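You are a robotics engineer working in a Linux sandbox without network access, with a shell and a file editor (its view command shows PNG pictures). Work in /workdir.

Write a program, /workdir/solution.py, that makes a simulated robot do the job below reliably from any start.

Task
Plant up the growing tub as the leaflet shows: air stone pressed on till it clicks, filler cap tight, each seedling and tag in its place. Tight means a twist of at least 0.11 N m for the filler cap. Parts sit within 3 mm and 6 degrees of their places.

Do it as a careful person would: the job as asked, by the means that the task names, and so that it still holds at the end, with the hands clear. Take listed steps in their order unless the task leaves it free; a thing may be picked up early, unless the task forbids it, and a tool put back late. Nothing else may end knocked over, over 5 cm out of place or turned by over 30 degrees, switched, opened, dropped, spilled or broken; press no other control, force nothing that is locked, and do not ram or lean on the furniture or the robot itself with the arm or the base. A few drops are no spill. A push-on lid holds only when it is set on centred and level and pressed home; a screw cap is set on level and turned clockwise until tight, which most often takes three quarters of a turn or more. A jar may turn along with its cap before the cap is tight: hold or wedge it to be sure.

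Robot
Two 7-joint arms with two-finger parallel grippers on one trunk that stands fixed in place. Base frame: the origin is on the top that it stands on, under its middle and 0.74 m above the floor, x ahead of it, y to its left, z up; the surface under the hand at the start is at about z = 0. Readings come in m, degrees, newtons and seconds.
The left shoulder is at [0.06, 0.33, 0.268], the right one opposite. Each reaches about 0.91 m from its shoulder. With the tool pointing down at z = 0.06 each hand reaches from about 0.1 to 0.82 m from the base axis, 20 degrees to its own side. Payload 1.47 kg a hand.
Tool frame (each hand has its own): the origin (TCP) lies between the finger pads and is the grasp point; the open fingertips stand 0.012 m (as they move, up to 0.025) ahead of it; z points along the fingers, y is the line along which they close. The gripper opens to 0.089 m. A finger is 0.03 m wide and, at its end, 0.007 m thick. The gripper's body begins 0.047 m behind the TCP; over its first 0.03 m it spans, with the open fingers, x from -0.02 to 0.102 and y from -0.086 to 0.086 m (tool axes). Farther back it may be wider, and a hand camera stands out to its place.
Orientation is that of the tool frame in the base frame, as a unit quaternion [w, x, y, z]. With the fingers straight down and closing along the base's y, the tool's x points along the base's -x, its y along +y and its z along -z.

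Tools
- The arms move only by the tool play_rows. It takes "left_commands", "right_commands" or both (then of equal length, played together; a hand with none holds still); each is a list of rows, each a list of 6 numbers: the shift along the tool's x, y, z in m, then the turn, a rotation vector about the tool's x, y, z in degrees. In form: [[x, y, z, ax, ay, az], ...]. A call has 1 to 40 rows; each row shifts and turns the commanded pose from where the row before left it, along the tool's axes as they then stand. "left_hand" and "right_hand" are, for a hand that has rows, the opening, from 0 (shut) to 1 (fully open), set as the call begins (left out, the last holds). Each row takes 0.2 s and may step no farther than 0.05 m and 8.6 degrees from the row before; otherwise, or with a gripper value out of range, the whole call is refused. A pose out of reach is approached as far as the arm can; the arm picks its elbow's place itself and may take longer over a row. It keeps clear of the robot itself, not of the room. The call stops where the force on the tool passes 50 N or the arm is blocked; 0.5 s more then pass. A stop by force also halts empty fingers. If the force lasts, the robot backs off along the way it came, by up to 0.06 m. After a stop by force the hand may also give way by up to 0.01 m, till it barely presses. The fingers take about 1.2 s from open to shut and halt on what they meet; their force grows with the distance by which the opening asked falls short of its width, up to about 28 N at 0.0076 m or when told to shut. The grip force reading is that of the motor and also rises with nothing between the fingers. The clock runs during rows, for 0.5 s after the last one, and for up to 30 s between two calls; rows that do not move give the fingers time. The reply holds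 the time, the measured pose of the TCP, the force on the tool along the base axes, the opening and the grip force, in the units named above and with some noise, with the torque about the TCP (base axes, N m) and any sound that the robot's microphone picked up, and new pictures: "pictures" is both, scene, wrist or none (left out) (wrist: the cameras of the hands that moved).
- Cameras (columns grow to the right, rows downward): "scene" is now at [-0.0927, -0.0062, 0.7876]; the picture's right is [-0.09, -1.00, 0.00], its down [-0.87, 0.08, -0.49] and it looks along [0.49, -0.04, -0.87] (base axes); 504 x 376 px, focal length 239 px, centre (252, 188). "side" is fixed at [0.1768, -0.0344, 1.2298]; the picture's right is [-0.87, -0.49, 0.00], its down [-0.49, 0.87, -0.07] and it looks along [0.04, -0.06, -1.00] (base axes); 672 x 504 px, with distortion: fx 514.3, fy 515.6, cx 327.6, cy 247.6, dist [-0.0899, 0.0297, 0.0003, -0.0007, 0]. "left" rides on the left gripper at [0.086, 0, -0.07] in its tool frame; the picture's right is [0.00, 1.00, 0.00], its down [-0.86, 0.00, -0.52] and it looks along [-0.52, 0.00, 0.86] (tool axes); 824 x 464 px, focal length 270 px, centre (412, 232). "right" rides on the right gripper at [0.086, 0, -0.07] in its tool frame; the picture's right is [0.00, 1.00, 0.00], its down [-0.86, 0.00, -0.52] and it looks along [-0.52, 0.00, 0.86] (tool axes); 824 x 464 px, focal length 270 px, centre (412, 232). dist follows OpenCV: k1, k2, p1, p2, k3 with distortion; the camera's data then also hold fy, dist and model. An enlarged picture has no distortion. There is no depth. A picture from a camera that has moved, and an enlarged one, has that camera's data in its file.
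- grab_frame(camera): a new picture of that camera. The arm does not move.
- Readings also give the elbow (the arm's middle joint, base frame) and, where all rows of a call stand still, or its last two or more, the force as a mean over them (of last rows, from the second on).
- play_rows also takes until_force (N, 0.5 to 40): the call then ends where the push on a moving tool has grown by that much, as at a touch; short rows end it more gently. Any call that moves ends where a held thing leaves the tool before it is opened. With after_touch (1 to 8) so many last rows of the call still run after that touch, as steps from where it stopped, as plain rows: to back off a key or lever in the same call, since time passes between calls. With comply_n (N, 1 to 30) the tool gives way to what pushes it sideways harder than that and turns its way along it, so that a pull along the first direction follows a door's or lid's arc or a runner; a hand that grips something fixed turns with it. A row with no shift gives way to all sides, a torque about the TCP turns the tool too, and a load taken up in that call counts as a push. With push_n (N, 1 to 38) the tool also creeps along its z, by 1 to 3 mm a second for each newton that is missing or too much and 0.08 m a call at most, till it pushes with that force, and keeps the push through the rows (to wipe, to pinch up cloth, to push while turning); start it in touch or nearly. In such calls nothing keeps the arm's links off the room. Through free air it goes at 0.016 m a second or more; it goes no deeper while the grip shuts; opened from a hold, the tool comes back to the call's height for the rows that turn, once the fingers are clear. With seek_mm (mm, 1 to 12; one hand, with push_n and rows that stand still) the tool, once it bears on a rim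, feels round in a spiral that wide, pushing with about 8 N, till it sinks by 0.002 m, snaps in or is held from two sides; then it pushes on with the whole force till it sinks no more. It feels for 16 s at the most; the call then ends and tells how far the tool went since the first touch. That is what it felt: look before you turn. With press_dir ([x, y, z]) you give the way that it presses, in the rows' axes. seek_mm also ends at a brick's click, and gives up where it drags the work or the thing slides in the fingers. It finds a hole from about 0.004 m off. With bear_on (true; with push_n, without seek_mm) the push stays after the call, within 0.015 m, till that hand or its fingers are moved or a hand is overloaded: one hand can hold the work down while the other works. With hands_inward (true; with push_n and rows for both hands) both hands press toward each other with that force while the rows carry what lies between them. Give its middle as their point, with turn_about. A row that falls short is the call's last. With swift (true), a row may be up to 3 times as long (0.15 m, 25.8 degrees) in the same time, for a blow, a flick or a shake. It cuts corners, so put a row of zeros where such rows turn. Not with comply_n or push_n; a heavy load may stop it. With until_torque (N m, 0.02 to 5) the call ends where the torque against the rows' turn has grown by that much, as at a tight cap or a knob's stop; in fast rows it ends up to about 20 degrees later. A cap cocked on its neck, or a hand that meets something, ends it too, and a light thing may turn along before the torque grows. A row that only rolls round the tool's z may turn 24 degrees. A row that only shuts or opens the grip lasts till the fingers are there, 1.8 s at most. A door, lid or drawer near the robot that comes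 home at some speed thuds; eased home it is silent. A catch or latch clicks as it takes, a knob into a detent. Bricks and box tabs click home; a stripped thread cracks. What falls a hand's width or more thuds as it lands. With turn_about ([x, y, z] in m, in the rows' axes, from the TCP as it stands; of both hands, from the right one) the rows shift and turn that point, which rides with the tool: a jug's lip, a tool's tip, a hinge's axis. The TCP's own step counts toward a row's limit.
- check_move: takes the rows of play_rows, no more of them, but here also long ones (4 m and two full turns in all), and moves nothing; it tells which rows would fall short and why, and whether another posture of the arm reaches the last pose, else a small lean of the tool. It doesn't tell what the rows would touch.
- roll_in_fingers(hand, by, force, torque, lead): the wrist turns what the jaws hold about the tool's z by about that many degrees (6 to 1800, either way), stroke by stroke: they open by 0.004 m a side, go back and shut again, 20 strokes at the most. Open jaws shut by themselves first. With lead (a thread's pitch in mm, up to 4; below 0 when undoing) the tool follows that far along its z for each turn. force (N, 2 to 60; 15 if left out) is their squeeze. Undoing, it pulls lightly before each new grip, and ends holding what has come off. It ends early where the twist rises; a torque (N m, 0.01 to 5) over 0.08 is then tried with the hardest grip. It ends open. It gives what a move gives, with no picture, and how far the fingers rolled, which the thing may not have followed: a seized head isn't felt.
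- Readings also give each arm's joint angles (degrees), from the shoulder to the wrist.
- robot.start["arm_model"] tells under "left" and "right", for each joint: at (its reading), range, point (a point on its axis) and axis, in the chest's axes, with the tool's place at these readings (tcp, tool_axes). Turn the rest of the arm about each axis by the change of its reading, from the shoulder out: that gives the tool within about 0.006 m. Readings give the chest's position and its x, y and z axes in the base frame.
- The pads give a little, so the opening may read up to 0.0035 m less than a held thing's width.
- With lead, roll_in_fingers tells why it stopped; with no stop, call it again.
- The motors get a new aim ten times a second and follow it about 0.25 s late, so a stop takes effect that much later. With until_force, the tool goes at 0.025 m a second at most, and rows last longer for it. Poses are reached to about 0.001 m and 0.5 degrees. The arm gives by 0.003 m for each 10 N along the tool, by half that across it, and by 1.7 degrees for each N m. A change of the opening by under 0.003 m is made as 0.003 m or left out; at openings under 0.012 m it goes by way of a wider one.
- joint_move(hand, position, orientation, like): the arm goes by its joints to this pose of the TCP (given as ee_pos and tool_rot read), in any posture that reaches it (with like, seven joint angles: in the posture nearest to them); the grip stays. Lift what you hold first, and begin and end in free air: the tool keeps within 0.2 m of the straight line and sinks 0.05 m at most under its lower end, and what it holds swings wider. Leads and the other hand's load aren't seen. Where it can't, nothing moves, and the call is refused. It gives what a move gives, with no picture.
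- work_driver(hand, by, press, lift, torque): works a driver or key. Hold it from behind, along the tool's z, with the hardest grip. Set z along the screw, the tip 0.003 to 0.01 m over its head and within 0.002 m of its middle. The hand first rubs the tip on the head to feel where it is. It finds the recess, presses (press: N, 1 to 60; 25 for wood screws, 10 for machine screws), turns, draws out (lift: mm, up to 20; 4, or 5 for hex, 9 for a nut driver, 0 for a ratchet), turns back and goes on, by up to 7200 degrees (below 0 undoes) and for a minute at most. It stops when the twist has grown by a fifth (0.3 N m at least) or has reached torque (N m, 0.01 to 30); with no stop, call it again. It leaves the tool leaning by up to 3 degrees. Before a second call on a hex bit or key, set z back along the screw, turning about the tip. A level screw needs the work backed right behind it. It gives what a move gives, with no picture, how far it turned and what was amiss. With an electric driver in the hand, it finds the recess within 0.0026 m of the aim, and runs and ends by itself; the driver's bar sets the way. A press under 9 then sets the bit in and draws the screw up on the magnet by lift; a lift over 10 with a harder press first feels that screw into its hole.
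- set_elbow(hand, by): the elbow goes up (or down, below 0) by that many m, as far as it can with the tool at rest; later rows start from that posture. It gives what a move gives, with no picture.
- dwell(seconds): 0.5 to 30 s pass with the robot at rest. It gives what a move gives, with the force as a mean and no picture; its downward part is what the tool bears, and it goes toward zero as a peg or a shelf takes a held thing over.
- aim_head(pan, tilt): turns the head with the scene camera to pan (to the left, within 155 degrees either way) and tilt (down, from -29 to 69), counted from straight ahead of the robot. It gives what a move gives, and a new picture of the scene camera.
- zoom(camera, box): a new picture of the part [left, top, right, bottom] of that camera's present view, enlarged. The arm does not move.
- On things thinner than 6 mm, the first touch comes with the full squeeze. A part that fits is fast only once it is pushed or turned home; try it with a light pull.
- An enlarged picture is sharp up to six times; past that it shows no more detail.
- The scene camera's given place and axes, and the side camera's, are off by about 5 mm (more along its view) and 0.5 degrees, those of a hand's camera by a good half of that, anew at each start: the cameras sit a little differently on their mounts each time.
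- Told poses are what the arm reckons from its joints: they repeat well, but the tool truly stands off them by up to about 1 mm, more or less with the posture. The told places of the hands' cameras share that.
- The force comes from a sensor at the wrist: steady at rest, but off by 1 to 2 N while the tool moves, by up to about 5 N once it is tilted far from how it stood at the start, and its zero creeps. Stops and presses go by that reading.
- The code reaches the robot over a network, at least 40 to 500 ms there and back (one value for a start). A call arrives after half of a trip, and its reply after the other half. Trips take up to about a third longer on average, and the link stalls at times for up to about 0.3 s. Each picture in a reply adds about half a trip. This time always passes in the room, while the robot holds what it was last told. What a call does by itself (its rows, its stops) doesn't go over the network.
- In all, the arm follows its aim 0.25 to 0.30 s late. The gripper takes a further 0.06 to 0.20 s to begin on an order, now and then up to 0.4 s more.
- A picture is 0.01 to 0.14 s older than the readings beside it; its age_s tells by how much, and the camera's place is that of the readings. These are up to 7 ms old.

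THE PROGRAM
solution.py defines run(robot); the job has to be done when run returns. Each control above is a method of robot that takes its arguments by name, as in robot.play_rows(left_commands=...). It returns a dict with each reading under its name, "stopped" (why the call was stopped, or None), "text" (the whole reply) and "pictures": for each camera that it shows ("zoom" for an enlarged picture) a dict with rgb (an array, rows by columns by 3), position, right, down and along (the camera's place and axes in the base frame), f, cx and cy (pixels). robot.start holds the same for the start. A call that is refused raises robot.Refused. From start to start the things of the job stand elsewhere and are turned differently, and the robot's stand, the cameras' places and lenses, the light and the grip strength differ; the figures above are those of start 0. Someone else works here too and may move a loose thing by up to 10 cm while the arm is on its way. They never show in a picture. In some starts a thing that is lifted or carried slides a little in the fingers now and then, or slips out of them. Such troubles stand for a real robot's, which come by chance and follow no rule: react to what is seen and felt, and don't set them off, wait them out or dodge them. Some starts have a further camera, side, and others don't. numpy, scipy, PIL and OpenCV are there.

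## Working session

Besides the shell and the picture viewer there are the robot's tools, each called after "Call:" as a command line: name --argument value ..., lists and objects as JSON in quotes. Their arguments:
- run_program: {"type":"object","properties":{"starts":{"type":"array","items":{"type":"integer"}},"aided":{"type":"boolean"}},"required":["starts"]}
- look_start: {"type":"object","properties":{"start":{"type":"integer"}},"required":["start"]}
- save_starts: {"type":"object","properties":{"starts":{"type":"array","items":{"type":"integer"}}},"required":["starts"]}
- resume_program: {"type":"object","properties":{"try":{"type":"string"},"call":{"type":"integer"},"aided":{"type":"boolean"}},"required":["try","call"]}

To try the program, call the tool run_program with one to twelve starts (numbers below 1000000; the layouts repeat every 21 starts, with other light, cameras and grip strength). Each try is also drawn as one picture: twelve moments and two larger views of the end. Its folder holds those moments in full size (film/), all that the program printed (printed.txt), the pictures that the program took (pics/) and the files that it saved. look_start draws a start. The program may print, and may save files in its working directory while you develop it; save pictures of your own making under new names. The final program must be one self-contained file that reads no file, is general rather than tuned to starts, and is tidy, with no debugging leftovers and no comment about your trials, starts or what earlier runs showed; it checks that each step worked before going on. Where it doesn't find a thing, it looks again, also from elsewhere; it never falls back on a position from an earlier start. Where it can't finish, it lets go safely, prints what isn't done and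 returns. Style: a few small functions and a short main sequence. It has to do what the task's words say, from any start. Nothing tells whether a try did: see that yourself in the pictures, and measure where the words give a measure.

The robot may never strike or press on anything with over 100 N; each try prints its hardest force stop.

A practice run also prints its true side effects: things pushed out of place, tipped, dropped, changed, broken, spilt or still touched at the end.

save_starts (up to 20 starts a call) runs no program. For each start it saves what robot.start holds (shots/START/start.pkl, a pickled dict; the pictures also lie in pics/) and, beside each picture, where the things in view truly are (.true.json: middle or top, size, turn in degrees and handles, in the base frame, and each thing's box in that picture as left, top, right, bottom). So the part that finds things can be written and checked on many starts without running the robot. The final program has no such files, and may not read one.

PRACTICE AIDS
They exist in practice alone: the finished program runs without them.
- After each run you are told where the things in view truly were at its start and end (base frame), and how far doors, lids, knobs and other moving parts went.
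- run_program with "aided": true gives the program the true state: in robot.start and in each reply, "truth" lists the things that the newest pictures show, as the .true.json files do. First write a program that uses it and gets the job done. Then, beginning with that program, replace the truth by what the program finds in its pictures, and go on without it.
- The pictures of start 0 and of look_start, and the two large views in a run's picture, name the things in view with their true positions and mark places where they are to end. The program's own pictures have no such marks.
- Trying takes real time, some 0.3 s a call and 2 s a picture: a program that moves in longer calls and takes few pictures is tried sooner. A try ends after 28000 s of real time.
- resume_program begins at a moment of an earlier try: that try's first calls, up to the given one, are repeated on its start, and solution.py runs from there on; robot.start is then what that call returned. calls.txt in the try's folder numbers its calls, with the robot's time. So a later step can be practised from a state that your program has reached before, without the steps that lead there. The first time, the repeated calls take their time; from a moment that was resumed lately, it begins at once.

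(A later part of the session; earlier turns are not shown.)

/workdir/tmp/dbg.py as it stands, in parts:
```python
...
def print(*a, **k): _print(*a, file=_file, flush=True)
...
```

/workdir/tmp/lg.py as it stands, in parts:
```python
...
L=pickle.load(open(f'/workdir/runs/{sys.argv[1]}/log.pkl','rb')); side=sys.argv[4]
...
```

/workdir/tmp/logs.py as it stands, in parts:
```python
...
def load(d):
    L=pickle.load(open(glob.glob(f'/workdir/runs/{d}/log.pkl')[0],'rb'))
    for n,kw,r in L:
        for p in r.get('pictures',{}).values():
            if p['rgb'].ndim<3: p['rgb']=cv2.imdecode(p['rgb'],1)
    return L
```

```bash
cd /workdir; cat src/g_find.py
```

```text
# ---------------------------------------------------------------- finding things

PROUD = {CAP: 0.006, STONE: 0.002}
SUNK = {POT: 0.027, GREEN: 0.036, PURPLE: 0.036, ORANGE: 0.016, WHITE: 0.016}
SNUG = [0.002, 0.002, 0.0005, 2, 3, 4]


def level(play):
    """How far a fit may move something that stays on its ground."""
    return [play, play, 0, 400 * play, 0, 0]


def bare_outlines(room, thing):
    """A thing's outlines, less those that its seated parts cover, and with the air stone on its barb."""
    parts = [part for part in room.things if part.base is thing and not part.away]
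    outlines = thing.kind.outlines[:1] + [(body, name) for body, name in thing.kind.outlines[1:] if all(
        norm(body.mean(0)[:2] - part.offset[:2, 3]) > 0.01 for part in parts)]
    return outlines + [(moved(part.offset, STONE.outlines[0][0]), None) for part in parts if part.kind is STONE]


def locate(room, thing, views):
    """Measure a thing where it is thought to stand. The last view has to show it."""
    outlines = bare_outlines(room, thing)
    if thing.kind is not LID and room.ground(thing.kind, thing.middle) > 0.006 * (thing.kind is TUB):
        outlines = [(body, None) for body, _ in outlines]
    fits = [fit(views, outlines, thing.pose, level(0.01), 0.01)]
    if thing.kind.round and fits[0][1][-1] < 0.8:
        fits += [fit(views, outlines, pose(*shift) @ thing.pose, level(0.004), 0.004)
                 for shift in [(0, 0), *ring(0.005, 0, count=5)]]
    T, shares = max(fits, key=lambda option: option[1].mean() - 15 * apart(option[0], thing.pose))
    NOTE("locate", thing, T, shares)
    if shares[-1] < 0.4:
        raise Setback(f"the {thing.kind.name} is not where it was")
    thing.offset = T


def signed(kind, T, views):
    """How plainly a part's sign shows where it should, from -0.2 to 0.1."""
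    if not kind.sign:
        return 0
    name, *points = kind.sign
    facing = [view for view in views if points[0][0, 2] > 0 or unit((inv(T) @ view.told)[:3, 3])[2] < -0.35]
    shown = [[hue(name, view.colours(moved(T, spots)[None])) for spots in points] for view in facing]
    marks = np.array([np.percentile(inner, 80) - outer.mean() for inner, outer in shown])
    return np.nan_to_num(np.nanmean(np.clip(marks - 0.26, -0.2, 0.1)))


def likeness(guess, views, spread):
    """How well the pictures bear out a guess about a part, and the pose that fits them best."""
    floor = SUNK.get(guess.kind, 0) if guess.base else 0
    outlines = [(np.maximum(body, [-1, -1, floor]), None) for body, _ in guess.kind.outlines]
    T, shares = fit(views, outlines, guess.pose, spread, 0.004 + spread[0])
    return np.sort(shares)[len(views) // 3:].mean() + signed(guess.kind, T, views), T


def explore(room):
    """Look over the bench with both hand cameras, each time from somewhat other places."""
    views, shift = [], (0, -12, 8)[next(room.rounds) % 3]
    for arm in reversed(room.arms):
        own = []
        for posture in room.lookouts(arm, np.array([60, 35, 10, -20]) + shift) + [arm.rest]:
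            room.travel(arm, posture)
            own.append(room.look(arm))
        bench = grid((0.25, 0.3 * arm.foot[1, 3]), 0.2, 0.33, 0, 0.01)
        arm.grey = arm.grey + np.nanmedian([view.colours(bench) for view in own], axis=(0, 1, 2))
        views += own
    return views


def look_around(room, arm, place):
    """Pictures of a place from three sides, each from high up and from as low as the hand can go."""
    turns, rises = np.tile(TURNS, 3), np.repeat([0, 0.04, 0.08], len(TURNS))
    tools = np.array([place @ pose(0, 0, rise, turn, roll=180) @ pose(x=0.04) for turn, rise in zip(turns, rises)])
    postures, scores = stances(room, arm, tools, FULL_GAP)
    picks, views, spread = [], [], np.where(scores > 0.003, 120.0, -999)
    while len(picks) < 3 and spread.max() > 20:
        picks.append((spread - 500 * rises + 1000 * scores).argmax())
        spread = np.minimum(spread, np.abs(wrapped(turns - turns[picks[-1]])))
    for i in sorted(picks, key=lambda i: postures[i, 6]):
        with suppress(Setback):
            room.travel(arm, postures[i])
            views.append(room.look(arm))
            if tools[i, 2, 3] < HOVER - 0.03:
                arm.lower(tools[i], FULL_GAP)
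                views.append(room.look(arm))
                arm.rise()
    return views


def sightings(room, thing, views, centre, half_x, half_y):
    """Where and how a lost thing may be lying in an area, best first, with the scores."""
    found, others = [], [other for other in room.things if not other.away and other is not thing]
    taken = room.fixtures + [solid for other in others if other.kind is LEAFLET for solid in other.blocks()]
    levels = {0} | {room.ground(thing.kind, other.middle) for other in others if other.kind in (TUB, LID)}
    for z, (kind, frame) in itertools.product(levels, resting(thing.kind)):
        for score, T in candidates(kind, views, centre, half_x, half_y, z):
            for turn in (0, 180)[:2 - kind.round]:
                guess = Thing(thing.kind, T @ pose(yaw=turn) @ frame)
                if (room.ground(thing.kind, guess.middle) == z and ground_gap(guess.middle[None], taken) > 0
                        and not is_other(guess, others)):
                    found.append((score + signed(thing.kind, guess.pose, views), guess))
    return sorted(found, key=lambda entry: -entry[0])


def is_other(guess, others):
    """Whether a small part that is known already stands at that place."""
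    return any(norm((other.middle - guess.middle)[:2 if other.kind is guess.kind else 3]) < 0.022
               for other in others if other.kind.radius < 0.03)


def recognise(room, thing, views, place):
    """The best guess of how a thing lies near a place, and how well the pictures bear it out."""
    kind, half = thing.kind, 0.09 + thing.kind.radius
    guesses = [replace(seat, offset=seat.offset @ pose(z=PROUD.get(kind, 0), pitch=lean))
               for seat in room.vacant(thing) if seat.base and apart(seat.pose, place) < half
               for lean in ((0, -7, 7) if kind in TAGS else (0,))]
    for base in {guess.base for guess in guesses if kind is not LID}:
        base.offset = fit(views, bare_outlines(room, base), base.pose, level(0.01), 0.01)[0]
    for _, guess in sightings(room, thing, views, place[:2, 3], half, half)[:12]:
        lying = kind.round and 1 < tilt(guess.pose) < 179
        guesses += [guess.spun(turn) for turn in ((0, 45, 90, 135) if lying else (0,))]
    options = [(0, None)]
    for guess in guesses:
        score, T = likeness(guess, views, level(0.001 if guess.base else 0.006))
        if not guess.base or apart(T, guess.pose) < 0.003:
            options.append((score, guess if guess.base else Thing(kind, T)))
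    for guess in guesses if max(score for score, _ in options) < 0.8 else ():
        score, T = likeness(guess, views, SNUG if guess.base else [0.006] * 3 + [10] * 3)
        if guess.base:
            options.append((score + 0.02, replace(guess, offset=inv(guess.base.pose) @ T) if kind in TAGS else guess))
        else:
            options.append((score - 0.05, Thing(kind, T)))
    return max(options, key=lambda option: option[0])


def identify(room, thing, places):
    """Look closely at one place after another till it is plain how a thing lies. Returns whether it was found."""
    best, best_guess = 0.7, None
    for place in places:
        place, views = pose(*place[:2, 3], room.ground(thing.kind, place[:3, 3]) + 0.1), []
        for arm in sorted(room.arms, key=lambda arm: abs(apart(arm.foot, place) - 0.4)):
            views += look_around(room, arm, place) if len(views) < 3 else []
        score, guess = recognise(room, thing, views, place) if views else (0, None)
        NOTE("identify", thing, guess.pose if guess else place, score, len(views), guess.base.kind.name if guess and guess.base else "")
        if score > best:
            best, best_guess = score, guess
        if best > 0.85 or best_guess and best_guess.base:
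            break
    if best_guess:
        thing.offset, thing.base, thing.away = best_guess.offset, best_guess.base, False
    return best_guess is not None


def search(room, thing, views):
    """Find a lost thing: where the wide views show its like, where it was last, or in a free seat."""
    leads = sightings(room, thing, views, *room.bench) + [(0.8, thing)] + [(0.5, seat) for seat in room.vacant(thing)]
    places = []
    for _, lead in sorted(leads, key=lambda lead: 0.5 * apart(lead[1].pose, thing.pose) - lead[0]):
        places += [pose(*lead.middle)] * all(apart(lead.pose, place) > 0.06 for place in places)
    if not identify(room, thing, places[:7]):
        raise Setback(f"a {thing.kind.name} is not in sight")


def take_stock(room, views):
    """Find the large things anew, and mark the small ones as away that don't show where they were."""
    taken = list(room.fixtures)
    for kind in (TUB, LID, LEAFLET, HOLDER, CAP, STONE, GREEN, PURPLE, POT):
        wanted = [thing for thing in room.all(kind) if not thing.base and not (thing.away and room.job)]
        found = wanted and candidates(kind, views, *room.bench, wanted[0].pose[2, 3])
        for thing in wanted:
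            small = kind.radius < 0.03
            reach = 0.015 if small and room.job else 9
            T = next((T for score, T in found if score > 0.55 and apart(T, thing.pose) < reach
                      and ground_gap(T[None, :3, 3], taken) > 0.012), None)
            if T is None and not small and not room.job:
                raise Setback(f"the {kind.name} is not in sight")
            if T is not None:
                T = T @ pose(yaw=180 * (kind is not LEAFLET and T[:3, 0] @ thing.pose[:3, 0] < 0))
                thing.offset = fit(views, bare_outlines(room, thing), T, level(0.01), 0.012)[0]
            thing.away = T is None and small
            taken += thing.blocks()


def list_tags(holder, views):
    """The holder's four tags; the two redder ones are the orange ones."""
    places = [pose(x, 0, 0.012) for x in (-0.072, -0.024, 0.024, 0.072)]
    head = grid((0, 0), 0.01, 0.01, 0, 0.004)[..., [0, 2, 1]] + [0, 0, 0.053]
    redness = [np.nanmedian([hue("red", view.colours(moved(holder.pose @ place, head))) for view in views])
               for place in places]
    return [Thing(ORANGE if rank >= 2 else WHITE, place, holder)
            for place, rank in zip(places, np.argsort(np.argsort(redness)))]


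def calibrate(room, arm, far_views):
    """Learn how a hand's camera sits, from pictures of the tub or the lid."""
    thing = min(room.all(TUB, LID), key=lambda thing: apart(arm.foot, thing.pose) + 0.15 * (thing.kind is LID))
    views = look_around(room, arm, thing.pose @ pose(z=thing.kind.height + 0.07))
    own = [view for view in far_views if view.arm is arm]
    thing.offset, shares = fit(own + views, thing.kind.outlines, thing.pose, level(0.01), 0.01, calibrate=arm)
    NOTE("calibrate", thing, thing.pose, shares.round(2), arm.mount)
    if shares[-len(views):].min() < 0.4:
        raise Setback(f"the {thing.kind.name} did not stay where it was")
    return views


def face_tube(tub, views):
    """Turn the tub's frame so that its air tube leads off along +y."""
    ridges = []
    for side in (1, -1):
        strip = hue("bright", mosaic(views, moved(tub.pose, grid((0, 0.038 * side), 0.014, 0.016, 0.009, 0.002))))
        ridges.append(np.nanmean(strip[3:-3].max(0) - np.maximum(strip[0], strip[-1])))
    tub.offset = tub.offset @ pose(yaw=180 * int(np.argmax(ridges)))
    NOTE("tube", tub, tub.pose, *ridges)


def list_job(tub, lid):
    """The leaflet's steps, in order. The lid's frame has the air tube at +y once it is on."""
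    return ([Thing(STONE, pose(z=0.018), tub), Thing(LID, pose(z=0.075), tub), Thing(CAP, pose(z=0.025), lid)]
            + [Thing(POT, pose(x, y, -0.012), lid) for x, y in HOLES]
            + [Thing(PURPLE if y > 0 else GREEN, pose(x, y, -0.009), lid) for x, y in HOLES]
            + [Thing(ORANGE if x > 0 else WHITE, pose(x, y, 0.014), lid) for x, y in SLOTS])


def survey(room):
    """Find all parts, calibrate both cameras and list the job."""
    kinds = [TUB, LID, HOLDER, LEAFLET, CAP, STONE] + [GREEN, PURPLE] * 2 + [POT] * 4
    tub, lid, holder, *_ = room.things = [Thing(kind, pose(0.3), away=True) for kind in kinds]
    room.explored = False
    views = explore(room)
    take_stock(room, views)
    room.things += list_tags(holder, views)
    room.explored = True
    face_tube(tub, [view for arm in room.arms for view in calibrate(room, arm, views)])
    room.job, room.stands = list_job(tub, lid), [replace(thing) for thing in room.all(LID, *TAGS)]


def regroup(room):
    """Look over the bench again and find whatever has moved, slipped or fallen."""
    views = explore(room)
    take_stock(room, views)
    for thing in room.things:
        if thing.away:
            search(room, thing, views)
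```

```bash
cd /workdir; cat src/h_steps.py
```

```text
# ---------------------------------------------------------------- handling

NEAR = 0.042
PATIENCE = 24
NUDGES = [(0, 0), *ring(0.002, 0, count=6)[[0, 3, 1, 4, 2, 5]]]


def holds(carry):
    return abs(carry.arm.read("finger_gap") - carry.width) < min(0.005, 0.6 * carry.width)


def check_hold(carry):
    if not holds(carry):
        raise Setback(f"the {carry.seat.kind.name} is not in the fingers")


def grip_seen(carry, view):
    """The grip as the picture shows it: the part may have slid between the fingers."""
    kind, tool = carry.seat.kind, carry.arm.tool
    if kind in TAGS:
        spread = [0, 0.001, 0, 0, 0, 0] if carry.width == kind.width else [0.002, 0.001, 0.001, 0, 4, 2]
    else:
        spread = [0.001] * 3 + [2 * (kind is LID)] * 2 + [0]
    outlines = [(body, None) for body, _ in kind.outlines]
    T, shares = fit([view], outlines, tool @ inv(carry.grip), spread, 0.006, axes=tool)
    NOTE("in hand", Thing(kind, tool @ inv(carry.grip)), T, shares)
    if shares[0] < 0.7 and kind is LID:
        raise Setback("the lid has shifted in the fingers")
    return inv(T) @ tool if shares[0] > 0.7 else carry.grip


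def take(room, thing, carry):
    """Go down over a thing, measuring it on the way, and take hold of it."""
    arm, kind, views = carry.arm, thing.kind, []
    room.travel(arm, carry.first)
    top = kind.height - kind.grip_height if thing.upright else 0.03
    for rise in (0.06, 0.02):
        arm.reach(pose(z=top + rise) @ thing.pose @ carry.grip, carry.gap)
        views.append(room.look(arm))
        locate(room, thing.base or thing, views)
    if thing.flat:
        arm.reach(pose(z=0.003) @ thing.pose @ carry.grip, carry.width + 0.007)
        arm.press(4, 14)
        arm.slide(pose(z=-0.0015) @ arm.tool)
    else:
        arm.reach(thing.pose @ carry.grip)
    arm.play([STILL], gap=0)
    check_hold(carry)
    footprint = silhouette(kind.outlines[0][0], np.array([0, 0, 99]), 24)[0] * [1, 1, 0]
    arm.load = [np.c_[moved(inv(carry.grip), footprint), np.full(len(footprint), 0.01)]]


def settle(arm, seat, grip):
    """Let a held thing down gently. Where it catches, press lightly, then try a little aside, and last feel round."""
    kind = seat.kind
    home = (seat.pose @ grip)[2, 3] + (0.009 if kind in TAGS or not seat.base else PROUD.get(kind, 0) + 0.003)
    for nudge in NUDGES:
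        if arm.lower(pose(z=-0.006) @ seat.pose @ pose(*nudge) @ grip, force=2.5, step=0.00125) < 0.001:
            raise Setback(f"the {kind.name} finds nothing to rest on")
        NOTE("short", seat, arm.tool @ inv(grip))
        if seat.base and (kind in TAGS or arm.tool[2, 3] > home):
            arm.press(8, 12)
            NOTE("short", seat, arm.tool @ inv(grip))
        if arm.tool[2, 3] < home:
            return
        arm.slide(pose(z=0.005) @ arm.tool, 0.002)
    arm.press(10, 2, seek_mm=4)
    NOTE("short", seat, arm.tool @ inv(grip))
    if arm.tool[2, 3] > home + 0.002:
        raise Setback(f"the {kind.name} does not go into its place")


def bring(room, carry):
    """Carry the held thing over its seat, measure both, and set it in."""
    arm, seat, views = carry.arm, carry.seat, []
    arm.rise()
    room.travel(arm, carry.last)
    for near in (False, True):
        check_hold(carry)
        views.append(room.look(arm))
        if seat.base and seat.kind is not LID:
            locate(room, seat.base, views)
        grip = grip_seen(carry, views[-1])
        if not near:
            arm.lower(pose(z=NEAR) @ seat.pose @ grip)
    arm.clicked = False
    settle(arm, seat, grip)
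    check_hold(carry)


def press_home(arm):
    for force in (22, 32):
        arm.press(force, 12)
        if arm.clicked:
            return
    raise Setback("the air stone did not click")


def screw_tight(arm):
    """Turn the cap till the torque is reached. A cap that jams early or never tightens is undone again."""
    rolled, tight = 0, False
    while not tight and rolled < 1500:
        reply = arm.call("roll_in_fingers", hand=arm.side, by=900, force=20, torque=0.2, lead=3)
        rolled, tight = rolled + max(float(reply["fingers rolled"]), 100), "torque asked for" in reply["text"]
        NOTE("rolled", rolled, arm.tool[2, 3] * 1000)
    if not tight or rolled < 400:
        arm.call("roll_in_fingers", hand=arm.side, by=-min(rolled + 200, 1000), force=20, lead=-3)
        raise Setback("the filler cap did not screw down")


def put_back(room, thing, carry):
    """Take a thing that is still held back to where it came from, or else set it down gently."""
    try:
        check_hold(carry)
        bring(room, carry)
    except Setback:
        if holds(carry):
            carry.arm.lower(at_height(carry.arm.tool, 0.02), force=3)
    thing.offset, thing.base = carry.arm.tool @ inv(carry.grip), None


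def check_seat(room, arm, thing, fallen):
    """Look whether a thing sits as it was put; in doubt, look more closely how it lies."""
    view = room.look(arm)
    if thing.kind is LID:
        T, shares = fit([view], LID.outlines, thing.pose, [0.01, 0.01, 0.005, 4, 2, 2])
        NOTE("check", thing, T, shares)
        if shares[0] < 0.7 or abs(T[2, 3] - thing.pose[2, 3]) > 0.003 or tilt(T) > 1.2:
            raise Setback("the lid does not sit level")
        return
    score, T = likeness(thing, [view], SNUG)
    NOTE("check", thing, T, score)
    if (fallen or score < 0.62) and not identify(room, thing, [thing.pose]):
        raise Setback(f"the {thing.kind.name} is not where it was put")


def transfer(room, thing, carry):
    """Make one carry, fasten what needs it, let go and check the result."""
    arm, seat = carry.arm, carry.seat
    fasten = seat.base and {STONE: press_home, CAP: screw_tight}.get(thing.kind)
    if seat.base and thing.kind is LID:
        locate(room, seat.base, look_around(room, arm, seat.pose @ pose(z=0.07)))
    try:
        take(room, thing, carry)
        origin, thing.away = replace(thing), True
        bring(room, carry)
        if fasten:
            fasten(arm)
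    except Setback:
        if arm.load:
            put_back(room, thing, replace(carry, seat=origin, last=carry.first))
        raise
    finally:
        arm.let_go(carry.width + NARROW)
    thing.offset, thing.base, thing.away = seat.offset, seat.base, False
    if not fasten:
        check_seat(room, arm, thing, not origin.upright)


def shove(room, thing, arm, posture, tool, shift):
    """Push a thing into the open with shut fingers, and see how it lies then."""
    room.travel(arm, posture)
    try:
        arm.reach(tool, gap=0)
        arm.slide(pose(*shift) @ tool, 0.01, until_force=8)
        thing.offset = at_height(pose(*(arm.tool - tool)[:3, 3]), 0) @ thing.offset
        arm.slide(pose(*-0.008 * unit(shift)) @ arm.tool, 0.004)
    finally:
        arm.rise()
    thing.away = not identify(room, thing, [thing.pose])


def advance(room, seat):
    """Find what is lost, or else bring a part nearer to a seat. After a setback, the parts concerned count as lost."""
    if any(thing.away for thing in room.things):
        return regroup(room)
    spare = [thing for thing in room.all(seat.kind) if not any(map(thing.fills, room.job))]
    thing = min(spare, key=lambda thing: (thing.mishaps // 3, thing.upright, apart(thing.pose, seat.pose)))
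    try:
        carry = plan(room, thing, seat)
        hemmed_in = carry.score < -0.015 + 0.004 * thing.mishaps and not thing.base and not thing.flat
        if push := hemmed_in and plan_shove(room, thing):
            NOTE("SHOVE", thing.kind.name, push[0].side, push[3], carry.score * 1000)
            return shove(room, thing, *push)
        if not carry.arm:
            raise Setback(f"no hand can take the {thing.kind.name} to its place")
        NOTE("CARRY", thing.kind.name, carry.arm.side, tilt(thing.pose), "->", tilt(carry.seat.pose), "lean", 180 - tilt(thing.pose @ carry.grip), 180 - tilt(carry.seat.pose @ carry.grip), carry.score * 1000, (carry.gap - carry.width) * 1000)
        transfer(room, thing, carry)
    except Setback:
        thing.mishaps += 1
        for part in [thing] + [pot for pot in room.all(POT) if apart(pot.pose, seat.pose) < 0.01]:
            part.away = True
        raise


def open_seat(room):
    """The first seat of the job that is not filled. Once the lid is on, the tub is measured by its lid."""
    for seat in room.job:
        thing = next((thing for thing in room.things if thing.fills(seat)), None)
        if thing is None:
            return seat
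        if thing.kind is LID and thing.base:
            thing.offset, thing.base = seat.pose, None
            seat.base.offset, seat.base.base = inv(seat.offset), thing
    return None


def plant(room):
    """Work through the job in its order, by stopovers and through setbacks."""
    effort = Counter()
    while seat := open_seat(room):
        if effort[seat] > PATIENCE:
            raise Setback(f"the {seat.kind.name} could not be put in its place")
        try:
            advance(room, seat)
            effort[seat] += 1
        except Setback as setback:
            print("SETBACK", setback)
            effort[seat] += 3


def start(room):
    for _ in range(4):
        try:
            room.make_way()
            return survey(room)
        except Setback as setback:
            print("SETBACK", setback)
    raise Setback("the parts could not be found")


def run(robot):
    warnings.simplefilter("ignore", RuntimeWarning)
    room = Room(robot)
    try:
        start(room)
        plant(room)
    except Setback as setback:
        undone = [seat.kind.name for seat in room.job if not any(thing.fills(seat) for thing in room.things)]
        print(f"Stopped: {setback}. Not done: {', '.join(undone) or 'the whole job'}.")
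    for arm in room.arms:
        with suppress(Setback):
            room.rest(arm)
    REC.grab_frame(camera="scene")
```

```bash
cd /workdir; cat tmp/dbg.py; cat tmp/ed.py; cat tmp/lg.py; cat tmp/fin.py; ls runs | tail -30
```

```text
# ---- test harness
import pickle, time, traceback, warnings
warnings.simplefilter("ignore"); np.set_printoptions(linewidth=400, suppress=True)
LIMIT = 1100; LOG = []; NOTES = []; REC = None
_print = print; _file = open('notes.txt', 'w')
def print(*a, **k): _print(*a, file=_file, flush=True)
TN={'tub':'growing tub','lid':'tub lid','green seedling':'green basil seedling','purple seedling':'purple basil seedling','orange tag':'experiment tag','white tag':'control tag'}
def NOTE(what, *a):
    out = f'[{len(LOG) - 1}] {what}'
    if a and isinstance(a[0], Thing):
        th, T = a[0], a[1]; D = inv(th.pose) @ T; a = a[2:]
        NOTES.append((len(LOG) - 1, what, th.kind.name, th.pose.copy(), T.copy()))
        out += f' {th.kind.name} d={np.round((T - th.pose)[:3, 3] * 1e3, 1)} {heading(D[:3, 0]):.1f}/{tilt(T):.1f}'
        X = [t for t in (REC.truth or []) if t['name'] == TN.get(th.kind.name, th.kind.name)]
        if X and what != 'short':
            c = (T @ pose(0, 0.008 * (th.kind is TUB), th.kind.height / 2))[:3, 3]
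            t = min(X, key=lambda t: norm(c - t['centre'])); e = c - t['centre']
            out += f' ERR={np.round(e * 1e3, 1)} tilt {t["tilt"]}' + ('' if th.kind.round else f' yaw {wrapped(heading(T[:3, 0]) - t["yaw"], 180):.1f}')
    print(out, *[np.round(x, 4 if np.ndim(x) else 2) if not isinstance(x, str) else x for x in a], flush=True)
class Rec:
    def __init__(s, robot):
        s.seen = {}; s.r = robot; s.start = robot.start; s.Refused = robot.Refused
        LOG.append(('start', {}, robot.start)); s.truth = robot.start.get('truth')
    def __getattr__(s, name):
        def f(**kw):
            if len(LOG) > LIMIT: raise SystemError('call limit')
            try: r = getattr(s.r, name)(**kw)
            except s.r.Refused as e:
                print('   REFUSED', name, e, kw.get('like')); raise
            q = dict(r)
            q['pictures'] = {k: dict(p, rgb=cv2.imencode('.jpg', p['rgb'], [1, 95, cv2.IMWRITE_JPEG_SAMPLING_FACTOR, cv2.IMWRITE_JPEG_SAMPLING_FACTOR_444])[1]) for k, p in r.get('pictures', {}).items()}
            LOG.append((name, kw, q)); s.truth = r.get('truth') or s.truth; s.seen.update({(t['name'], round(t['centre'][0], 2), round(t['centre'][1], 2)): t for t in r.get('truth', [])})
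            extra = [l[:150] for l in r.get('text', '').split('\n') if 'heard' in l or 'reach' in l or 'left the' in l]
            if r.get('stopped') or extra: print('     [%d] t=%s' % (len(LOG) - 1, r.get('t')), name, str(r.get('stopped')).split(': ', 1)[-1][:45], [e for e in extra if e[:7] != 'stopped'])
            return r
        return f
_run = run
def run(robot):
    global REC
    REC = Rec(robot); t0 = time.time()
    try: _run(REC)
    except Exception: print(traceback.format_exc())
    finally:
        pickle.dump(LOG, open('log.pkl', 'wb')); pickle.dump(NOTES, open('notes.pkl', 'wb'))
        _print('calls', len(LOG), 't', LOG[-1][2].get('t'), 'real', round(time.time() - t0))
STATES = {}
_advance = advance
def advance(room, seat):
    ix = lambda t: None if t is None else room.things.index(t)
    enc = lambda ts: [(t.kind.name, t.offset.tolist(), ix(t.base), t.away) for t in ts]
    STATES[len(LOG) - 1] = dict(things=enc(room.things), job=enc(room.job), stands=enc(room.stands), end=float(room.end),
        arms=[(a.mount.tolist(), a.grey.tolist(), a.rest.tolist(), [s.tolist() for s in a.snags]) for a in room.arms],
        model=REC.start["arm_model"], chest=list(REC.start["chest position"]))
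    pickle.dump(STATES, open('states.pkl', 'wb'))
    return _advance(room, seat)
def restore(robot, S):
    import types
    robot.start = dict(robot.start, arm_model=S["model"], pictures={"right": None}); robot.start["chest position"] = S["chest"]
    g = globals(); g["bench_end"] = lambda v: S["end"]; view = Room.view; Room.view = lambda *a: None
    room = Room(robot); Room.view = view; room.explored = True
    K = {k.name: k for k in (TUB, LID, LEAFLET, HOLDER, CAP, STONE, GREEN, PURPLE, POT, ORANGE, WHITE)}
    for name in ("things", "job", "stands"):
        setattr(room, name, [Thing(K[n], np.array(o), None, away) for n, o, b, away in S[name]])
        for t, (_, _, b, _) in zip(getattr(room, name), S[name]): t.base = None if b is None else room.things[b]
    for a, (m, gr, r, sn) in zip(room.arms, S["arms"]): a.mount, a.grey, a.rest, a.snags = np.array(m), np.array(gr), np.array(r), [np.array(s) for s in sn]
    return room
def sub(f,a,b):
    f='/workdir/'+f; t=open(f).read(); assert a in t,(f,a); open(f,'w').write(t.replace(a,b))
def cut(f,a,b,new):
    f='/workdir/'+f; t=open(f).read(); i=t.index(a); j=t.index(b,i+1) if b else len(t); open(f,'w').write(t[:i]+new+t[j:])
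import sys,pickle,numpy as np
L=pickle.load(open(f'/workdir/runs/{sys.argv[1]}/log.pkl','rb')); side=sys.argv[4]
for i in range(int(sys.argv[2]),int(sys.argv[3])+1):
    n,kw,r=L[i]
    print(i,n,{k:v for k,v in kw.items() if 'commands' not in k and k not in('press_dir','position','orientation','like','hand')},r.get(side+'_ee_pos'),r.get(side+'_contact_force'),r.get(side+'_finger_gap'),r.get(side+'_grip_force'),str(r.get('stopped'))[:40],np.round(r.get(side+'_joint angles',[])).astype(int).tolist() if n=='joint_move' else '')
# true final offsets of seated parts in the lid's frame
import sys,glob,pickle,numpy as np
np.set_printoptions(precision=1,suppress=True,linewidth=200)
def final(d):
    L=pickle.load(open(d+'/log.pkl','rb')); S={}
    for n,kw,r in L:
        lid=[t for t in r.get('truth',[]) if t['name']=='tub lid' and abs(t['centre'][2]-.095)<.003]
        if not lid: continue
        lid=lid[0]; a=np.radians(lid['yaw']); R=np.array([[np.cos(a),np.sin(a)],[-np.sin(a),np.cos(a)]])
        for t in r['truth']:
            p=R@(np.array(t['centre'])-lid['centre'])[:2]; k=t['name'].split()[-1]
            if k not in('pot','seedling','tag','cap') or abs(p[0])>.15 or abs(p[1])>.09 or not .06<t['centre'][2]<.135: continue
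            q=np.sign(p)*([.122,.043] if k=='tag' else [0,0] if k=='cap' else [.066,.043])
            S[k,*np.round(q,3)]=(t['name'][0],(p-q)*1e3,(t['centre'][2]-{'pot':.081,'seedling':.105,'tag':.123,'cap':.109}[k])*1e3,t['tilt'])
    return S
if __name__=='__main__':
  for d in sorted(glob.glob('/workdir/runs/'+sys.argv[1]+'*')):
    S=final(d); print(d[-7:],' | '.join(k+' '+' '.join(f"{np.hypot(*v[1]):.1f}"+(f"z{v[2]:.0f}" if abs(v[2])>1.5 else '')+(f"t{v[3]}" if v[3]>1 else '') for kk,v in sorted(S.items()) if kk[0]==k) for k in('cap','pot','seedling','tag')))
027_start68
027_start69
027_start70
027_start71
027_start72
027_start94
028_start1
029_start1
030_start1
031_start1
032_start1
033_start1
034_start1
035_start1
036_start1
037_start1
038_start1
039_start1
040_start74
040_start75
040_start76
040_start77
040_start78
040_start79
040_start80
040_start81
040_start82
040_start83
040_start84
040_start85
```

```bash
cd /workdir; python3 tmp/fin.py 040; python3 tmp/fin.py 027; ls runs/040_start76; cat runs/040_start76/printed.txt | tail -30; cat runs/040_start76/notes.txt | cut -c1-200 | tail -70
```

```text
start74 cap 0.0 | pot 1.0 1.0 1.4 1.4 | seedling 1.0 2.0 1.0 0.0 | tag 1.4 1.0 2.0t5 1.4
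start75 cap 0.0 | pot 1.4 1.7 1.6 1.5 | seedling 1.2 0.7 0.8 1.3 | tag 2.7t5 0.8 2.0t4 1.7t5
start76 cap 0.0 | pot 2.4 1.3 1.6 0.8 | seedling 2.8 1.6 0.4 0.8 | tag 1.8t4 0.7 3.5t5 3.0t5
start77 cap 0.0 | pot 0.5 1.1 1.2 0.5 | seedling 0.5 1.1 1.4 0.5 | tag 1.6t5 1.4t5 3.6t5 3.4t5
start78 cap 0.0 | pot 0.9 1.2 1.1 0.6 | seedling 0.9 1.5 1.1 0.6 | tag 1.6t5 1.9t5 2.3t5 2.4t5
start79 cap 0.0 | pot 0.7 1.5 0.8 0.8 | seedling 2.3 1.8 1.8 0.4 | tag 1.9 3.5t5 0.6 2.2t3
start80 cap 0.0 | pot 0.2 0.5 0.5 0.2 | seedling 2.1 1.5 1.9 1.5 | tag 2.7t5 2.5t5 2.8t5 2.6t5
start81 cap 0.0 | pot 0.5 0.5 0.5 1.9 | seedling 1.0 0.5 1.5 0.5 | tag 1.3 1.6t3 0.8t2 1.0
start82 cap 0.0 | pot 1.2 1.3 1.7 0.7 | seedling 0.3 0.5 1.0 2.0 | tag 1.4t2 2.7t5 1.6t5 0.7
start83 cap 0.0 | pot 0.5 2.5 0.5 1.8 | seedling 1.5 3.3 0.5 1.0 | tag 1.3 2.6t5 0.6 1.6t5
start84 cap 0.0 | pot 1.5 1.7 2.1 1.6 | seedling 1.0 1.7 1.5 0.6 | tag 2.3t5 0.9 1.1 1.4t5
start85 cap 0.0 | pot 1.0 0.7 0.9 0.9 | seedling 2.2 0.4 1.3 0.9 | tag 2.6t5 0.8 0.6 2.5t5
start55 cap 0.0 | pot 1.3 0.7 | seedling 0.7 1.5 | tag 0.6 1.1 2.0t5
start63 cap 0.0 | pot 1.3 1.2 1.2 0.9 | seedling 0.9 0.9 | tag 2.6t2 1.7 1.5 1.6t5
start64 cap 0.0 | pot 0.4 0.9 2.2 | seedling 1.8 1.6 2.8 | tag 0.6 1.6t3 1.6
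start65 cap 0.0 | pot 1.0 1.9 1.8 1.3 | seedling 1.7 0.4 0.7 | tag 2.3t4 0.4 1.7
start66 cap  | pot  | seedling  | tag 
start67 cap  | pot 0.2 0.4 0.9 | seedling 0.9 1.2 1.4 | tag 2.0t5 2.5t5 1.0 1.3
start68 cap 0.0 | pot 1.9 0.7 1.5 1.8 | seedling 1.4 1.2 | tag 
start69 cap  | pot 0.9 1.6 0.6 | seedling 1.8 0.9 0.8 | tag 1.9t5 1.4t5 0.9 2.8t5
start70 cap 0.0 | pot 1.6 1.9 1.9 0.7 | seedling 1.8 1.7 0.8 0.4 | tag 1.2 1.3 0.7
start71 cap 0.0 | pot 0.5 1.3 0.8 | seedling 1.4 0.4 | tag 
start72 cap  | pot 1.2 1.5 0.7 1.0 | seedling 0.5 0.6 0.6 0.5 | tag 3.5t5 0.6t2 0.9
start94 cap 0.0 | pot 0.9 | seedling  | tag 
calls.txt
film
film.png
log.pkl
notes.pkl
notes.txt
pics
printed.txt
solution.py
states.pkl
calls 739 t None real 1484
[583] in hand green seedling d=[-1.  -2.   0.2] 0.0/0.1 ERR=[0.9 0.1 0.7] tilt 0 [0.8876]
[586] locate lid d=[-0.2 -0.3  0. ] 0.1/0.0 ERR=[ 0.2 -1.5  0. ] tilt 0 yaw 0.0 [0.9317 0.839 ]
[586] in hand green seedling d=[-0.2 -1.1  0.3] -0.0/0.3 ERR=[0.4 0.2 1. ] tilt 0 [0.8202]
     [588] t=1322.9 play_rows the force on the tool changed by as much as w []
[588] short green seedling d=[-0.4  0.8  1.5] -0.0/0.2
[592] check green seedling d=[ 1.6  1.4 -0.1] -0.2/2.3 ERR=[ 1.7 -0.7 -0.1] tilt 0 0.68
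[592] CARRY purple seedling right 0.0 -> 0.0 lean 12.0 12.0 10.24 26.0
[596] locate purple seedling d=[-2.8  0.7  0. ] 0.8/0.0 ERR=[-0.6 -0.9 -0. ] tilt 0 [0.809]
[599] locate purple seedling d=[ 0.1 -0.1  0. ] 1.4/0.0 ERR=[-0.6 -1.  -0. ] tilt 0 [0.7978 0.809 ]
[606] locate lid d=[0.3 0.9 0. ] -0.1/0.0 ERR=[ 0.5 -0.6 -0. ] tilt 0 yaw -0.1 [1.]
[606] in hand purple seedling d=[-0.1 -1.1  0.9] 0.0/0.3 ERR=[ 1.  -0.5  0.4] tilt 1 [0.9444]
[609] locate lid d=[-0.1  0.2  0. ] 0.0/0.0 ERR=[ 0.4 -0.4 -0. ] tilt 0 yaw -0.1 [1. 1.]
[609] in hand purple seedling d=[-0.1 -0.6  1.1] -0.0/0.2 ERR=[0.9 0.3 0.7] tilt 0 [0.9101]
     [611] t=1371.2 play_rows the force on the tool changed by as much as w []
[611] short purple seedling d=[-0.4 -0.9  2.3] -0.1/0.2
[615] check purple seedling d=[3.2 4.7 0.3] -0.0/7.9 ERR=[ 1.8  1.2 -0.1] tilt 0 0.93
[615] CARRY green seedling right 0.0 -> 0.0 lean 12.0 12.0 9.87 26.0
[619] locate green seedling d=[-1.7 -0.   0. ] -0.5/0.0 ERR=[ 0.4 -1.6  0. ] tilt 0 [0.8764]
[622] locate green seedling d=[-0.2 -0.   0. ] 1.5/0.0 ERR=[ 0.2 -1.6  0. ] tilt 0 [0.8764 0.8764]
[629] locate lid d=[0.6 0.1 0. ] -0.0/0.0 ERR=[ 1.  -0.3 -0. ] tilt 0 yaw -0.1 [0.8169]
[629] in hand green seedling d=[ 0.1 -1.2  1.1] 0.0/0.1 ERR=[1.3 0.1 0.5] tilt 0 [0.9775]
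[632] locate lid d=[-0.1 -0.1  0. ] -0.0/0.0 ERR=[ 0.9 -0.4 -0. ] tilt 0 yaw -0.1 [0.8299 0.8425]
[632] in hand green seedling d=[ 0.1 -1.   1.1] 0.0/0.1 ERR=[0.7 0.6 0.9] tilt 0 [0.9775]
     [634] t=1418.8 play_rows the force on the tool changed by as much as w []
[634] short green seedling d=[1.  1.5 2. ] 0.2/0.0
[638] check green seedling d=[ 0.2 -3.   0.4] 0.1/5.5 ERR=[ 0.7 -0.2  0.2] tilt 0 0.93
[638] CARRY orange tag right 0.0 -> 0.0 lean 0.0 0.0 13.31 26.0
[642] locate tag holder d=[-1.9 -0.5  0. ] -0.2/0.0 [0.9882]
[645] locate tag holder d=[-0.   0.2  0. ] 0.0/0.0 [0.9882 0.988 ]
[652] locate lid d=[-0.4  0.2  0. ] -0.1/0.0 ERR=[ 0.5 -0.2 -0. ] tilt 0 yaw -0.2 [1.]
[652] in hand orange tag d=[ 0.4 -0.1 -0. ] -0.0/0.1 ERR=[ 1.   0.6 -0.4] tilt 0 yaw -0.3 [0.9195]
[655] locate lid d=[-0.  -0.3  0. ] 0.0/0.0 ERR=[ 0.5 -0.5 -0. ] tilt 0 yaw -0.2 [1.     0.9774]
[655] in hand orange tag d=[ 0.6 -0.1  0. ] -0.0/0.4 ERR=[ 0.6  0.1 -0.8] tilt 0 yaw 0.2 [0.8837]
     [657] t=1463.9 play_rows the force on the tool changed by as much as w []
[657] short orange tag d=[ 0.   0.3 -0.3] -0.1/0.2
[658] short orange tag d=[ 1.5  1.4 -0.5] -0.1/0.0
[662] check orange tag d=[2.  0.4 0.2] -0.4/6.1 ERR=[ 1.2 -0.6  0. ] tilt 5 yaw -0.6 0.82
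[662] CARRY orange tag right 0.0 -> 0.0 lean 0.0 0.0 13.51 26.0
[666] locate tag holder d=[0.2 0.2 0. ] -0.0/0.0 [0.9741]
[669] locate tag holder d=[-0.   0.1  0. ] -0.1/0.0 [0.9739 0.9655]
[676] locate lid d=[ 0.3 -0.2  0. ] -0.1/0.0 ERR=[ 0.8 -0.7 -0. ] tilt 0 yaw -0.3 [0.9672]
[676] in hand orange tag d=[ 0.4 -0.1 -0. ] -0.0/0.1 ERR=[ 0.4  0.3 -0.1] tilt 0 yaw -0.1 [0.8471]
[679] locate lid d=[-0.1 -0.2  0. ] 0.0/0.0 ERR=[ 0.7 -0.9 -0. ] tilt 0 yaw -0.3 [0.9754 0.9576]
[679] in hand orange tag d=[ 0.3 -0.1  0. ] -0.0/0.5 ERR=[ 0.6  0.6 -0.4] tilt 0 yaw -0.3 [0.9]
     [681] t=1511.7 play_rows the force on the tool changed by as much as w []
[681] short orange tag d=[0.3 0.7 0. ] -0.1/0.1
[682] short orange tag d=[ 0.8  1.  -0.1] -0.1/0.3
[686] check orange tag d=[2.7 1.3 0.2] 0.1/6.3 ERR=[ 1.7 -0.5  0. ] tilt 5 yaw -0.1 0.92
[686] CARRY white tag right 0.0 -> 0.0 lean 0.0 0.0 13.39 26.0
[690] locate tag holder d=[ 0.1 -0.7  0. ] 0.2/0.0 [1.]
[693] locate tag holder d=[-0.   0.1  0. ] 0.0/0.0 [1.     0.9804]
[701] locate lid d=[-0.5  1.   0. ] 0.0/0.0 ERR=[ 0.2  0.  -0. ] tilt 0 yaw -0.2 [1.]
[701] in hand white tag d=[ 0.8 -0.2  0. ] 0.0/0.3 ERR=[1.1 2.4 0.3] tilt 1 yaw -0.3 [0.8588]
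[704] locate lid d=[-0.1  0.   0. ] -0.0/0.0 ERR=[ 0.1  0.  -0. ] tilt 0 yaw -0.3 [1.     0.8661]
[704] in hand white tag d=[ 0.6 -0.1 -0. ] 0.0/0.1 ERR=[1.  1.8 0.5] tilt 1 yaw 0.1 [0.8256]
     [706] t=1559.4 play_rows the force on the tool changed by as much as w []
[706] short white tag d=[ 0.2  0.5 11.3] -0.1/0.1
[707] short white tag d=[0.5 0.5 0.2] -0.1/0.2
[711] check white tag d=[ 0.1 -1.1  0.1] -0.5/0.6 ERR=[ 0.9 -0.3  0.1] tilt 0 yaw -0.7 0.89
[711] CARRY white tag right 0.0 -> 0.0 lean 0.0 0.0 13.46 26.0
[715] locate tag holder d=[-0.7  0.1  0. ] 0.4/0.0 [0.9912]
[718] locate tag holder d=[-0.1 -0.2  0. ] -0.0/0.0 [0.9912 0.9703]
[726] locate lid d=[ 0.3 -0.2  0. ] -0.3/0.0 ERR=[ 1.4  0.8 -0. ] tilt 0 yaw -0.5 [0.9609]
[726] in hand white tag d=[ 0.7 -0.1  0. ] 0.0/0.2 ERR=[0.2 1.5 1. ] tilt 0 yaw -0.5 [0.8452]
[729] locate lid d=[-0.1 -0.2  0. ] 0.0/0.0 ERR=[ 1.3  0.7 -0. ] tilt 0 yaw -0.5 [0.9609 0.9107]
[729] in hand white tag d=[ 0.4 -0.1 -0. ] -0.0/0.1 ERR=[0.4 1.4 0.1] tilt 0 yaw 0.5 [0.8276]
     [731] t=1608.1 play_rows the force on the tool changed by as much as w []
[731] short white tag d=[-0.1  1.1  0.1] 0.0/0.1
[732] short white tag d=[0.3 1.5 0. ] 0.0/0.1
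[736] check white tag d=[ 0.8  1.8 -0.1] -6.9/0.6 ERR=[ 3.2  0.7 -0.1] tilt 4 yaw -7.4 0.85
```

```bash
cd /workdir; cat > tmp/taglean.py <<'E'
import sys,glob,pickle,numpy as np
np.set_printoptions(precision=1,suppress=True,linewidth=200)
for d in sorted(glob.glob('runs/'+sys.argv[1]+'*')):
    N=pickle.load(open(d+'/notes.pkl','rb')); L=pickle.load(open(d+'/log.pkl','rb'))
    sh=[]
    for i,what,name,A,B in N:
        if 'tag' not in name or name=='tag holder': continue
        if what=='short': sh.append((i,np.linalg.inv(A)@B))
        if what=='check' and sh:
            tr=[t for t in L[i][2].get('truth',[]) if t['name'].endswith('tag')]
            t=min(tr,key=lambda t:np.linalg.norm(np.array(t['centre'][:2])-A[:2,3]))
            side='left' if 'left_commands' in L[sh[-1][0]][1] else 'right'
            f=A[:3,:3].T@L[sh[-1][0]][2][side+'_contact_force']
            e=(np.linalg.inv(A)@np.r_[t['centre'],1])[:3]*1e3
            print(d[-7:],i,side[0],'touch',sh[-2][1][:3,3]*1e3,'press',sh[-1][1][:3,3]*1e3,'F',f,'tilt',t['tilt'],'e',e[:2]); sh=[]
E
python3 tmp/taglean.py 040; python3 tmp/lg.py 040_start76 655 662 right
```

```text
start74 365 r touch [-0.3  0.3  1.7] press [-0.4 -1.2  1.7] F [1.  2.6 8.4] tilt 0 e [0.8 0.1]
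start74 389 r touch [-0.3 -0.1 -0.6] press [-0.5 -0.7 -0.5] F [1.6 1.9 7.8] tilt 1 e [1.4 1.2]
start74 532 r touch [1.  0.1 8.9] press [-0.6 -1.2  0.2] F [1.6 0.7 8.2] tilt 1 e [-0.9  0.1]
start74 577 r touch [ 0.1  0.3 -0.2] press [ 0.6 -0.7 -0.1] F [2.5 1.6 7.8] tilt 5 e [0.1 2.5]
start74 677 r touch [-0.2 -0.4  2.8] press [-0.8  0.6  2.8] F [ 0.6 -1.   8.6] tilt 0 e [-0.5  0.7]
start75 394 r touch [ 0.5 -0.2 17.2] press [ 0.1 -0.5  2. ] F [-4.1  0.1  7.4] tilt 5 e [0.8 2.6]
start75 418 r touch [-0.9  0.3 -0.6] press [ 0.1 -0.8 -0.5] F [-1.6  0.7  7.9] tilt 4 e [-0.2  2.1]
start75 442 r touch [ 0.3 -0.  -0.4] press [ 0.1  0.3 -0.5] F [ 0.4 -0.8  7.8] tilt 0 e [0.1 0.1]
start75 466 r touch [-0.4  0.9 14.6] press [-0.2  1.6  0. ] F [ 0.8 -1.4  8.3] tilt 5 e [-0.6 -2.3]
start76 662 r touch [-0.3 -0.1 -0.3] press [-1.7  1.2 -0.5] F [ 2.7 -1.   7.1] tilt 5 e [-1.2 -3. ]
start76 686 r touch [-0.7  0.2  0. ] press [-1.1  0.6 -0.1] F [ 2.8 -1.4  7.5] tilt 5 e [-1.4 -3.1]
start76 711 r touch [-0.6  0.1 11.3] press [-0.5  0.3  0.2] F [ 1.8 -1.2  7.7] tilt 0 e [ 1.3 -0.7]
start76 736 r touch [-1.1 -0.3  0.1] press [-1.6 -0.   0. ] F [ 3.1 -1.2  7.6] tilt 4 e [-0.3 -2.9]
start77 493 r touch [0.4 0.2 0.2] press [0.5 0.7 0.1] F [ 0.6 -1.5  6.4] tilt 5 e [ 0.6 -2.3]
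start77 517 r touch [ 0.3  0.5 14.8] press [0.2 0.9 0.2] F [ 0.4 -3.   8.9] tilt 5 e [ 0.3 -1.8]
start77 541 r touch [-0.3  0.1 12.1] press [-0.1  0.8 -0.3] F [ 2.7 -2.4  8.4] tilt 5 e [-2.2 -2.3]
start77 565 r touch [-0.4  0.2 -0.1] press [-0.7  0.9 -0.1] F [ 1.2 -1.3  6.1] tilt 5 e [-0.5 -2.5]
start78 466 r touch [ 0.3 -0.6 -0.5] press [ 0.3 -1.  -0.8] F [-1.1  0.8  7.7] tilt 5 e [-0.8  1.5]
start78 490 r touch [ 0.2 -0.1 11.2] press [ 0.2 -1.  -0.2] F [-0.2  1.4  8.2] tilt 5 e [-2.1  2.2]
start78 514 r touch [ 0.3 -0.4  0.1] press [ 0.6 -1.3 -0.1] F [-1.7  0.3  8.1] tilt 5 e [-0.6  1.9]
start78 538 r touch [-0.2  0.3  0.3] press [-0.5  0.9  0.2] F [ 2.5 -0.3  9.3] tilt 5 e [-1.9 -2.6]
start79 441 l touch [ 0.3 -0.3 14.6] press [ 0.1 -1.  -0.1] F [2.  2.2 8.5] tilt 0 e [0.6 0.7]
start79 466 r touch [0.6 0.1 0.1] press [ 1.5 -0.4  0.1] F [-2.2 -0.1  7.7] tilt 4 e [-1.8 -2.8]
start79 490 r touch [ 0.2 -0.   3.9] press [ 0.9 -0.4  0.1] F [-1.6  0.9  8.6] tilt 0 e [-1.2 -0.7]
start79 514 r touch [ 0.8  0.1 -0.3] press [ 1.4 -0.3 -0.2] F [-1.9  0.5  7.9] tilt 3 e [0.5 1.5]
start80 504 l touch [ 0.1 -0.6 -0.2] press [-0.3 -0.9 -0.3] F [1.  1.7 7.8] tilt 5 e [0.8 3.2]
start80 529 r touch [ 0.4 -0.7 12.2] press [ 0.8 -0.7  0.5] F [-3.1 -0.4  8. ] tilt 4 e [1.5 1.5]
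start80 554 l touch [-0.1  0.3 -0.6] press [-0.1 -0.2 -0.7] F [3.1 1.5 6.6] tilt 5 e [1.  2.5]
start80 579 r touch [ 1.1 -0.3 -0.2] press [ 1.4 -0.7 -0.2] F [-0.9 -0.8  8. ] tilt 5 e [0.8 2.1]
start81 464 r touch [0.5 0.1 0.3] press [0.4 0.2 0.2] F [ 2.  -0.8  8.9] tilt 1 e [-1.1  0.4]
start81 488 r touch [0.3 0.1 0.3] press [ 1.  -0.3  0.2] F [-0.   0.7  8.5] tilt 2 e [0.6 2.2]
start81 512 r touch [0.3 0.3 4.7] press [0.1 0.4 4.6] F [ 1.6 -0.7  7.9] tilt 3 e [-0.8 -2.8]
start81 536 r touch [-0.1  0.6  3.9] press [-0.  -0.   1.4] F [-0.2  1.3  8.3] tilt 1 e [-0.5  0. ]
start82 473 r touch [-0.6 -0.1  0.1] press [-0.5 -1.3  0. ] F [2.  1.1 7.2] tilt 0 e [-0.8 -1.4]
start82 497 r touch [-0.1 -0.3  0.7] press [-0.5 -1.1  0.6] F [0.9 2.3 7.3] tilt 5 e [-0.3  1. ]
start82 521 r touch [-0.7 -0.1  0.3] press [-1.   0.9 -0.1] F [ 3.2 -1.8  8.1] tilt 5 e [ 0.6 -1.3]
start82 545 r touch [-0.6  0.7 11.6] press [-0.6  0.8 -0.2] F [ 2.8 -2.4  9.1] tilt 2 e [-0.8  0.1]
start83 443 l touch [ 0.2 -0.4 14.7] press [ 0.9 -0.8 -0.5] F [-1.9  0.2  8.9] tilt 5 e [-1.   1.3]
start83 468 r touch [-0.2  0.4 -0.5] press [-0.1  1.1 -0.4] F [-1.3 -1.7  7. ] tilt 0 e [-1.2  0.4]
start83 493 l touch [1.5 0.1 0.2] press [1.1 0.6 0.1] F [-0.   0.2  7.5] tilt 5 e [ 0.9 -2.7]
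start83 518 r touch [-1.3 -0.8 14.4] press [-0.  -1.7 -0.2] F [2.2 2.  8.2] tilt 0 e [ 0.8 -0.7]
start84 539 r touch [-0.4  0.2 10.4] press [-0.2  0.8 -0.5] F [ 2.3 -0.5  8.1] tilt 4 e [-0.6 -3.1]
start84 563 r touch [-0.  -0.2 -0.3] press [ 1.2 -0.6 -0.2] F [-1.2 -0.5  9.3] tilt 0 e [-0.2  1.4]
start84 587 r touch [ 0.5 -0.1  0.1] press [ 1.2 -0.4 -0.2] F [-0.7 -0.4  8.6] tilt 0 e [0.2 0.7]
start84 611 r touch [ 0.2  0.1 -0.1] press [ 1.6 -0.6 -0.2] F [-1.2  0.2  7.8] tilt 5 e [0.1 3.8]
start85 395 r touch [1.3 0.2 4.9] press [ 1.3  0.5 -0.5] F [ 1.6 -1.1  8.4] tilt 5 e [ 2. -2.]
start85 442 r touch [-0.4  0.8 -0.2] press [-1.   1.2 -0.5] F [ 3.9 -2.   7.6] tilt 0 e [-0.6  0.5]
start85 467 r touch [-0.  -0.3  2.7] press [-0.7  0.9  2.6] F [ 2.  -2.4  8.3] tilt 0 e [-0.3  0.3]
start85 618 r touch [-0.1  0.2  0.2] press [-0.5  1.2  0.3] F [ 1.9 -2.9  8.7] tilt 5 e [ 0.8 -2.5]
655 grab_frame {'camera': 'right'} None None None None None 
656 play_rows {} [0.315, -0.1376, 0.2036] [-0.3, -0.7, -1.1] 0.0024 24.6 None 
657 play_rows {'until_force': 2.5} [0.3153, -0.1374, 0.161] [-0.3, -0.8, -0.2] 0.0024 24.6 stopped in row 37 (right hand): the forc 
658 play_rows {'push_n': 8} [0.3166, -0.1363, 0.1608] [-1.5, -2.4, 7.1] 0.0024 24.5 None 
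659 play_rows {'right_hand': 0.17191011235955056} [0.3165, -0.1364, 0.1608] [-0.4, -0.9, -1.0] 0.016 0.0 None 
660 play_rows {} [0.3158, -0.1373, 0.1865] [-0.7, -0.8, -1.1] 0.016 0.1 None 
661 play_rows {} [0.3153, -0.1377, 0.25] [-0.5, -0.8, -0.9] 0.016 0.0 None 
662 grab_frame {'camera': 'right'} None None None None None 
```

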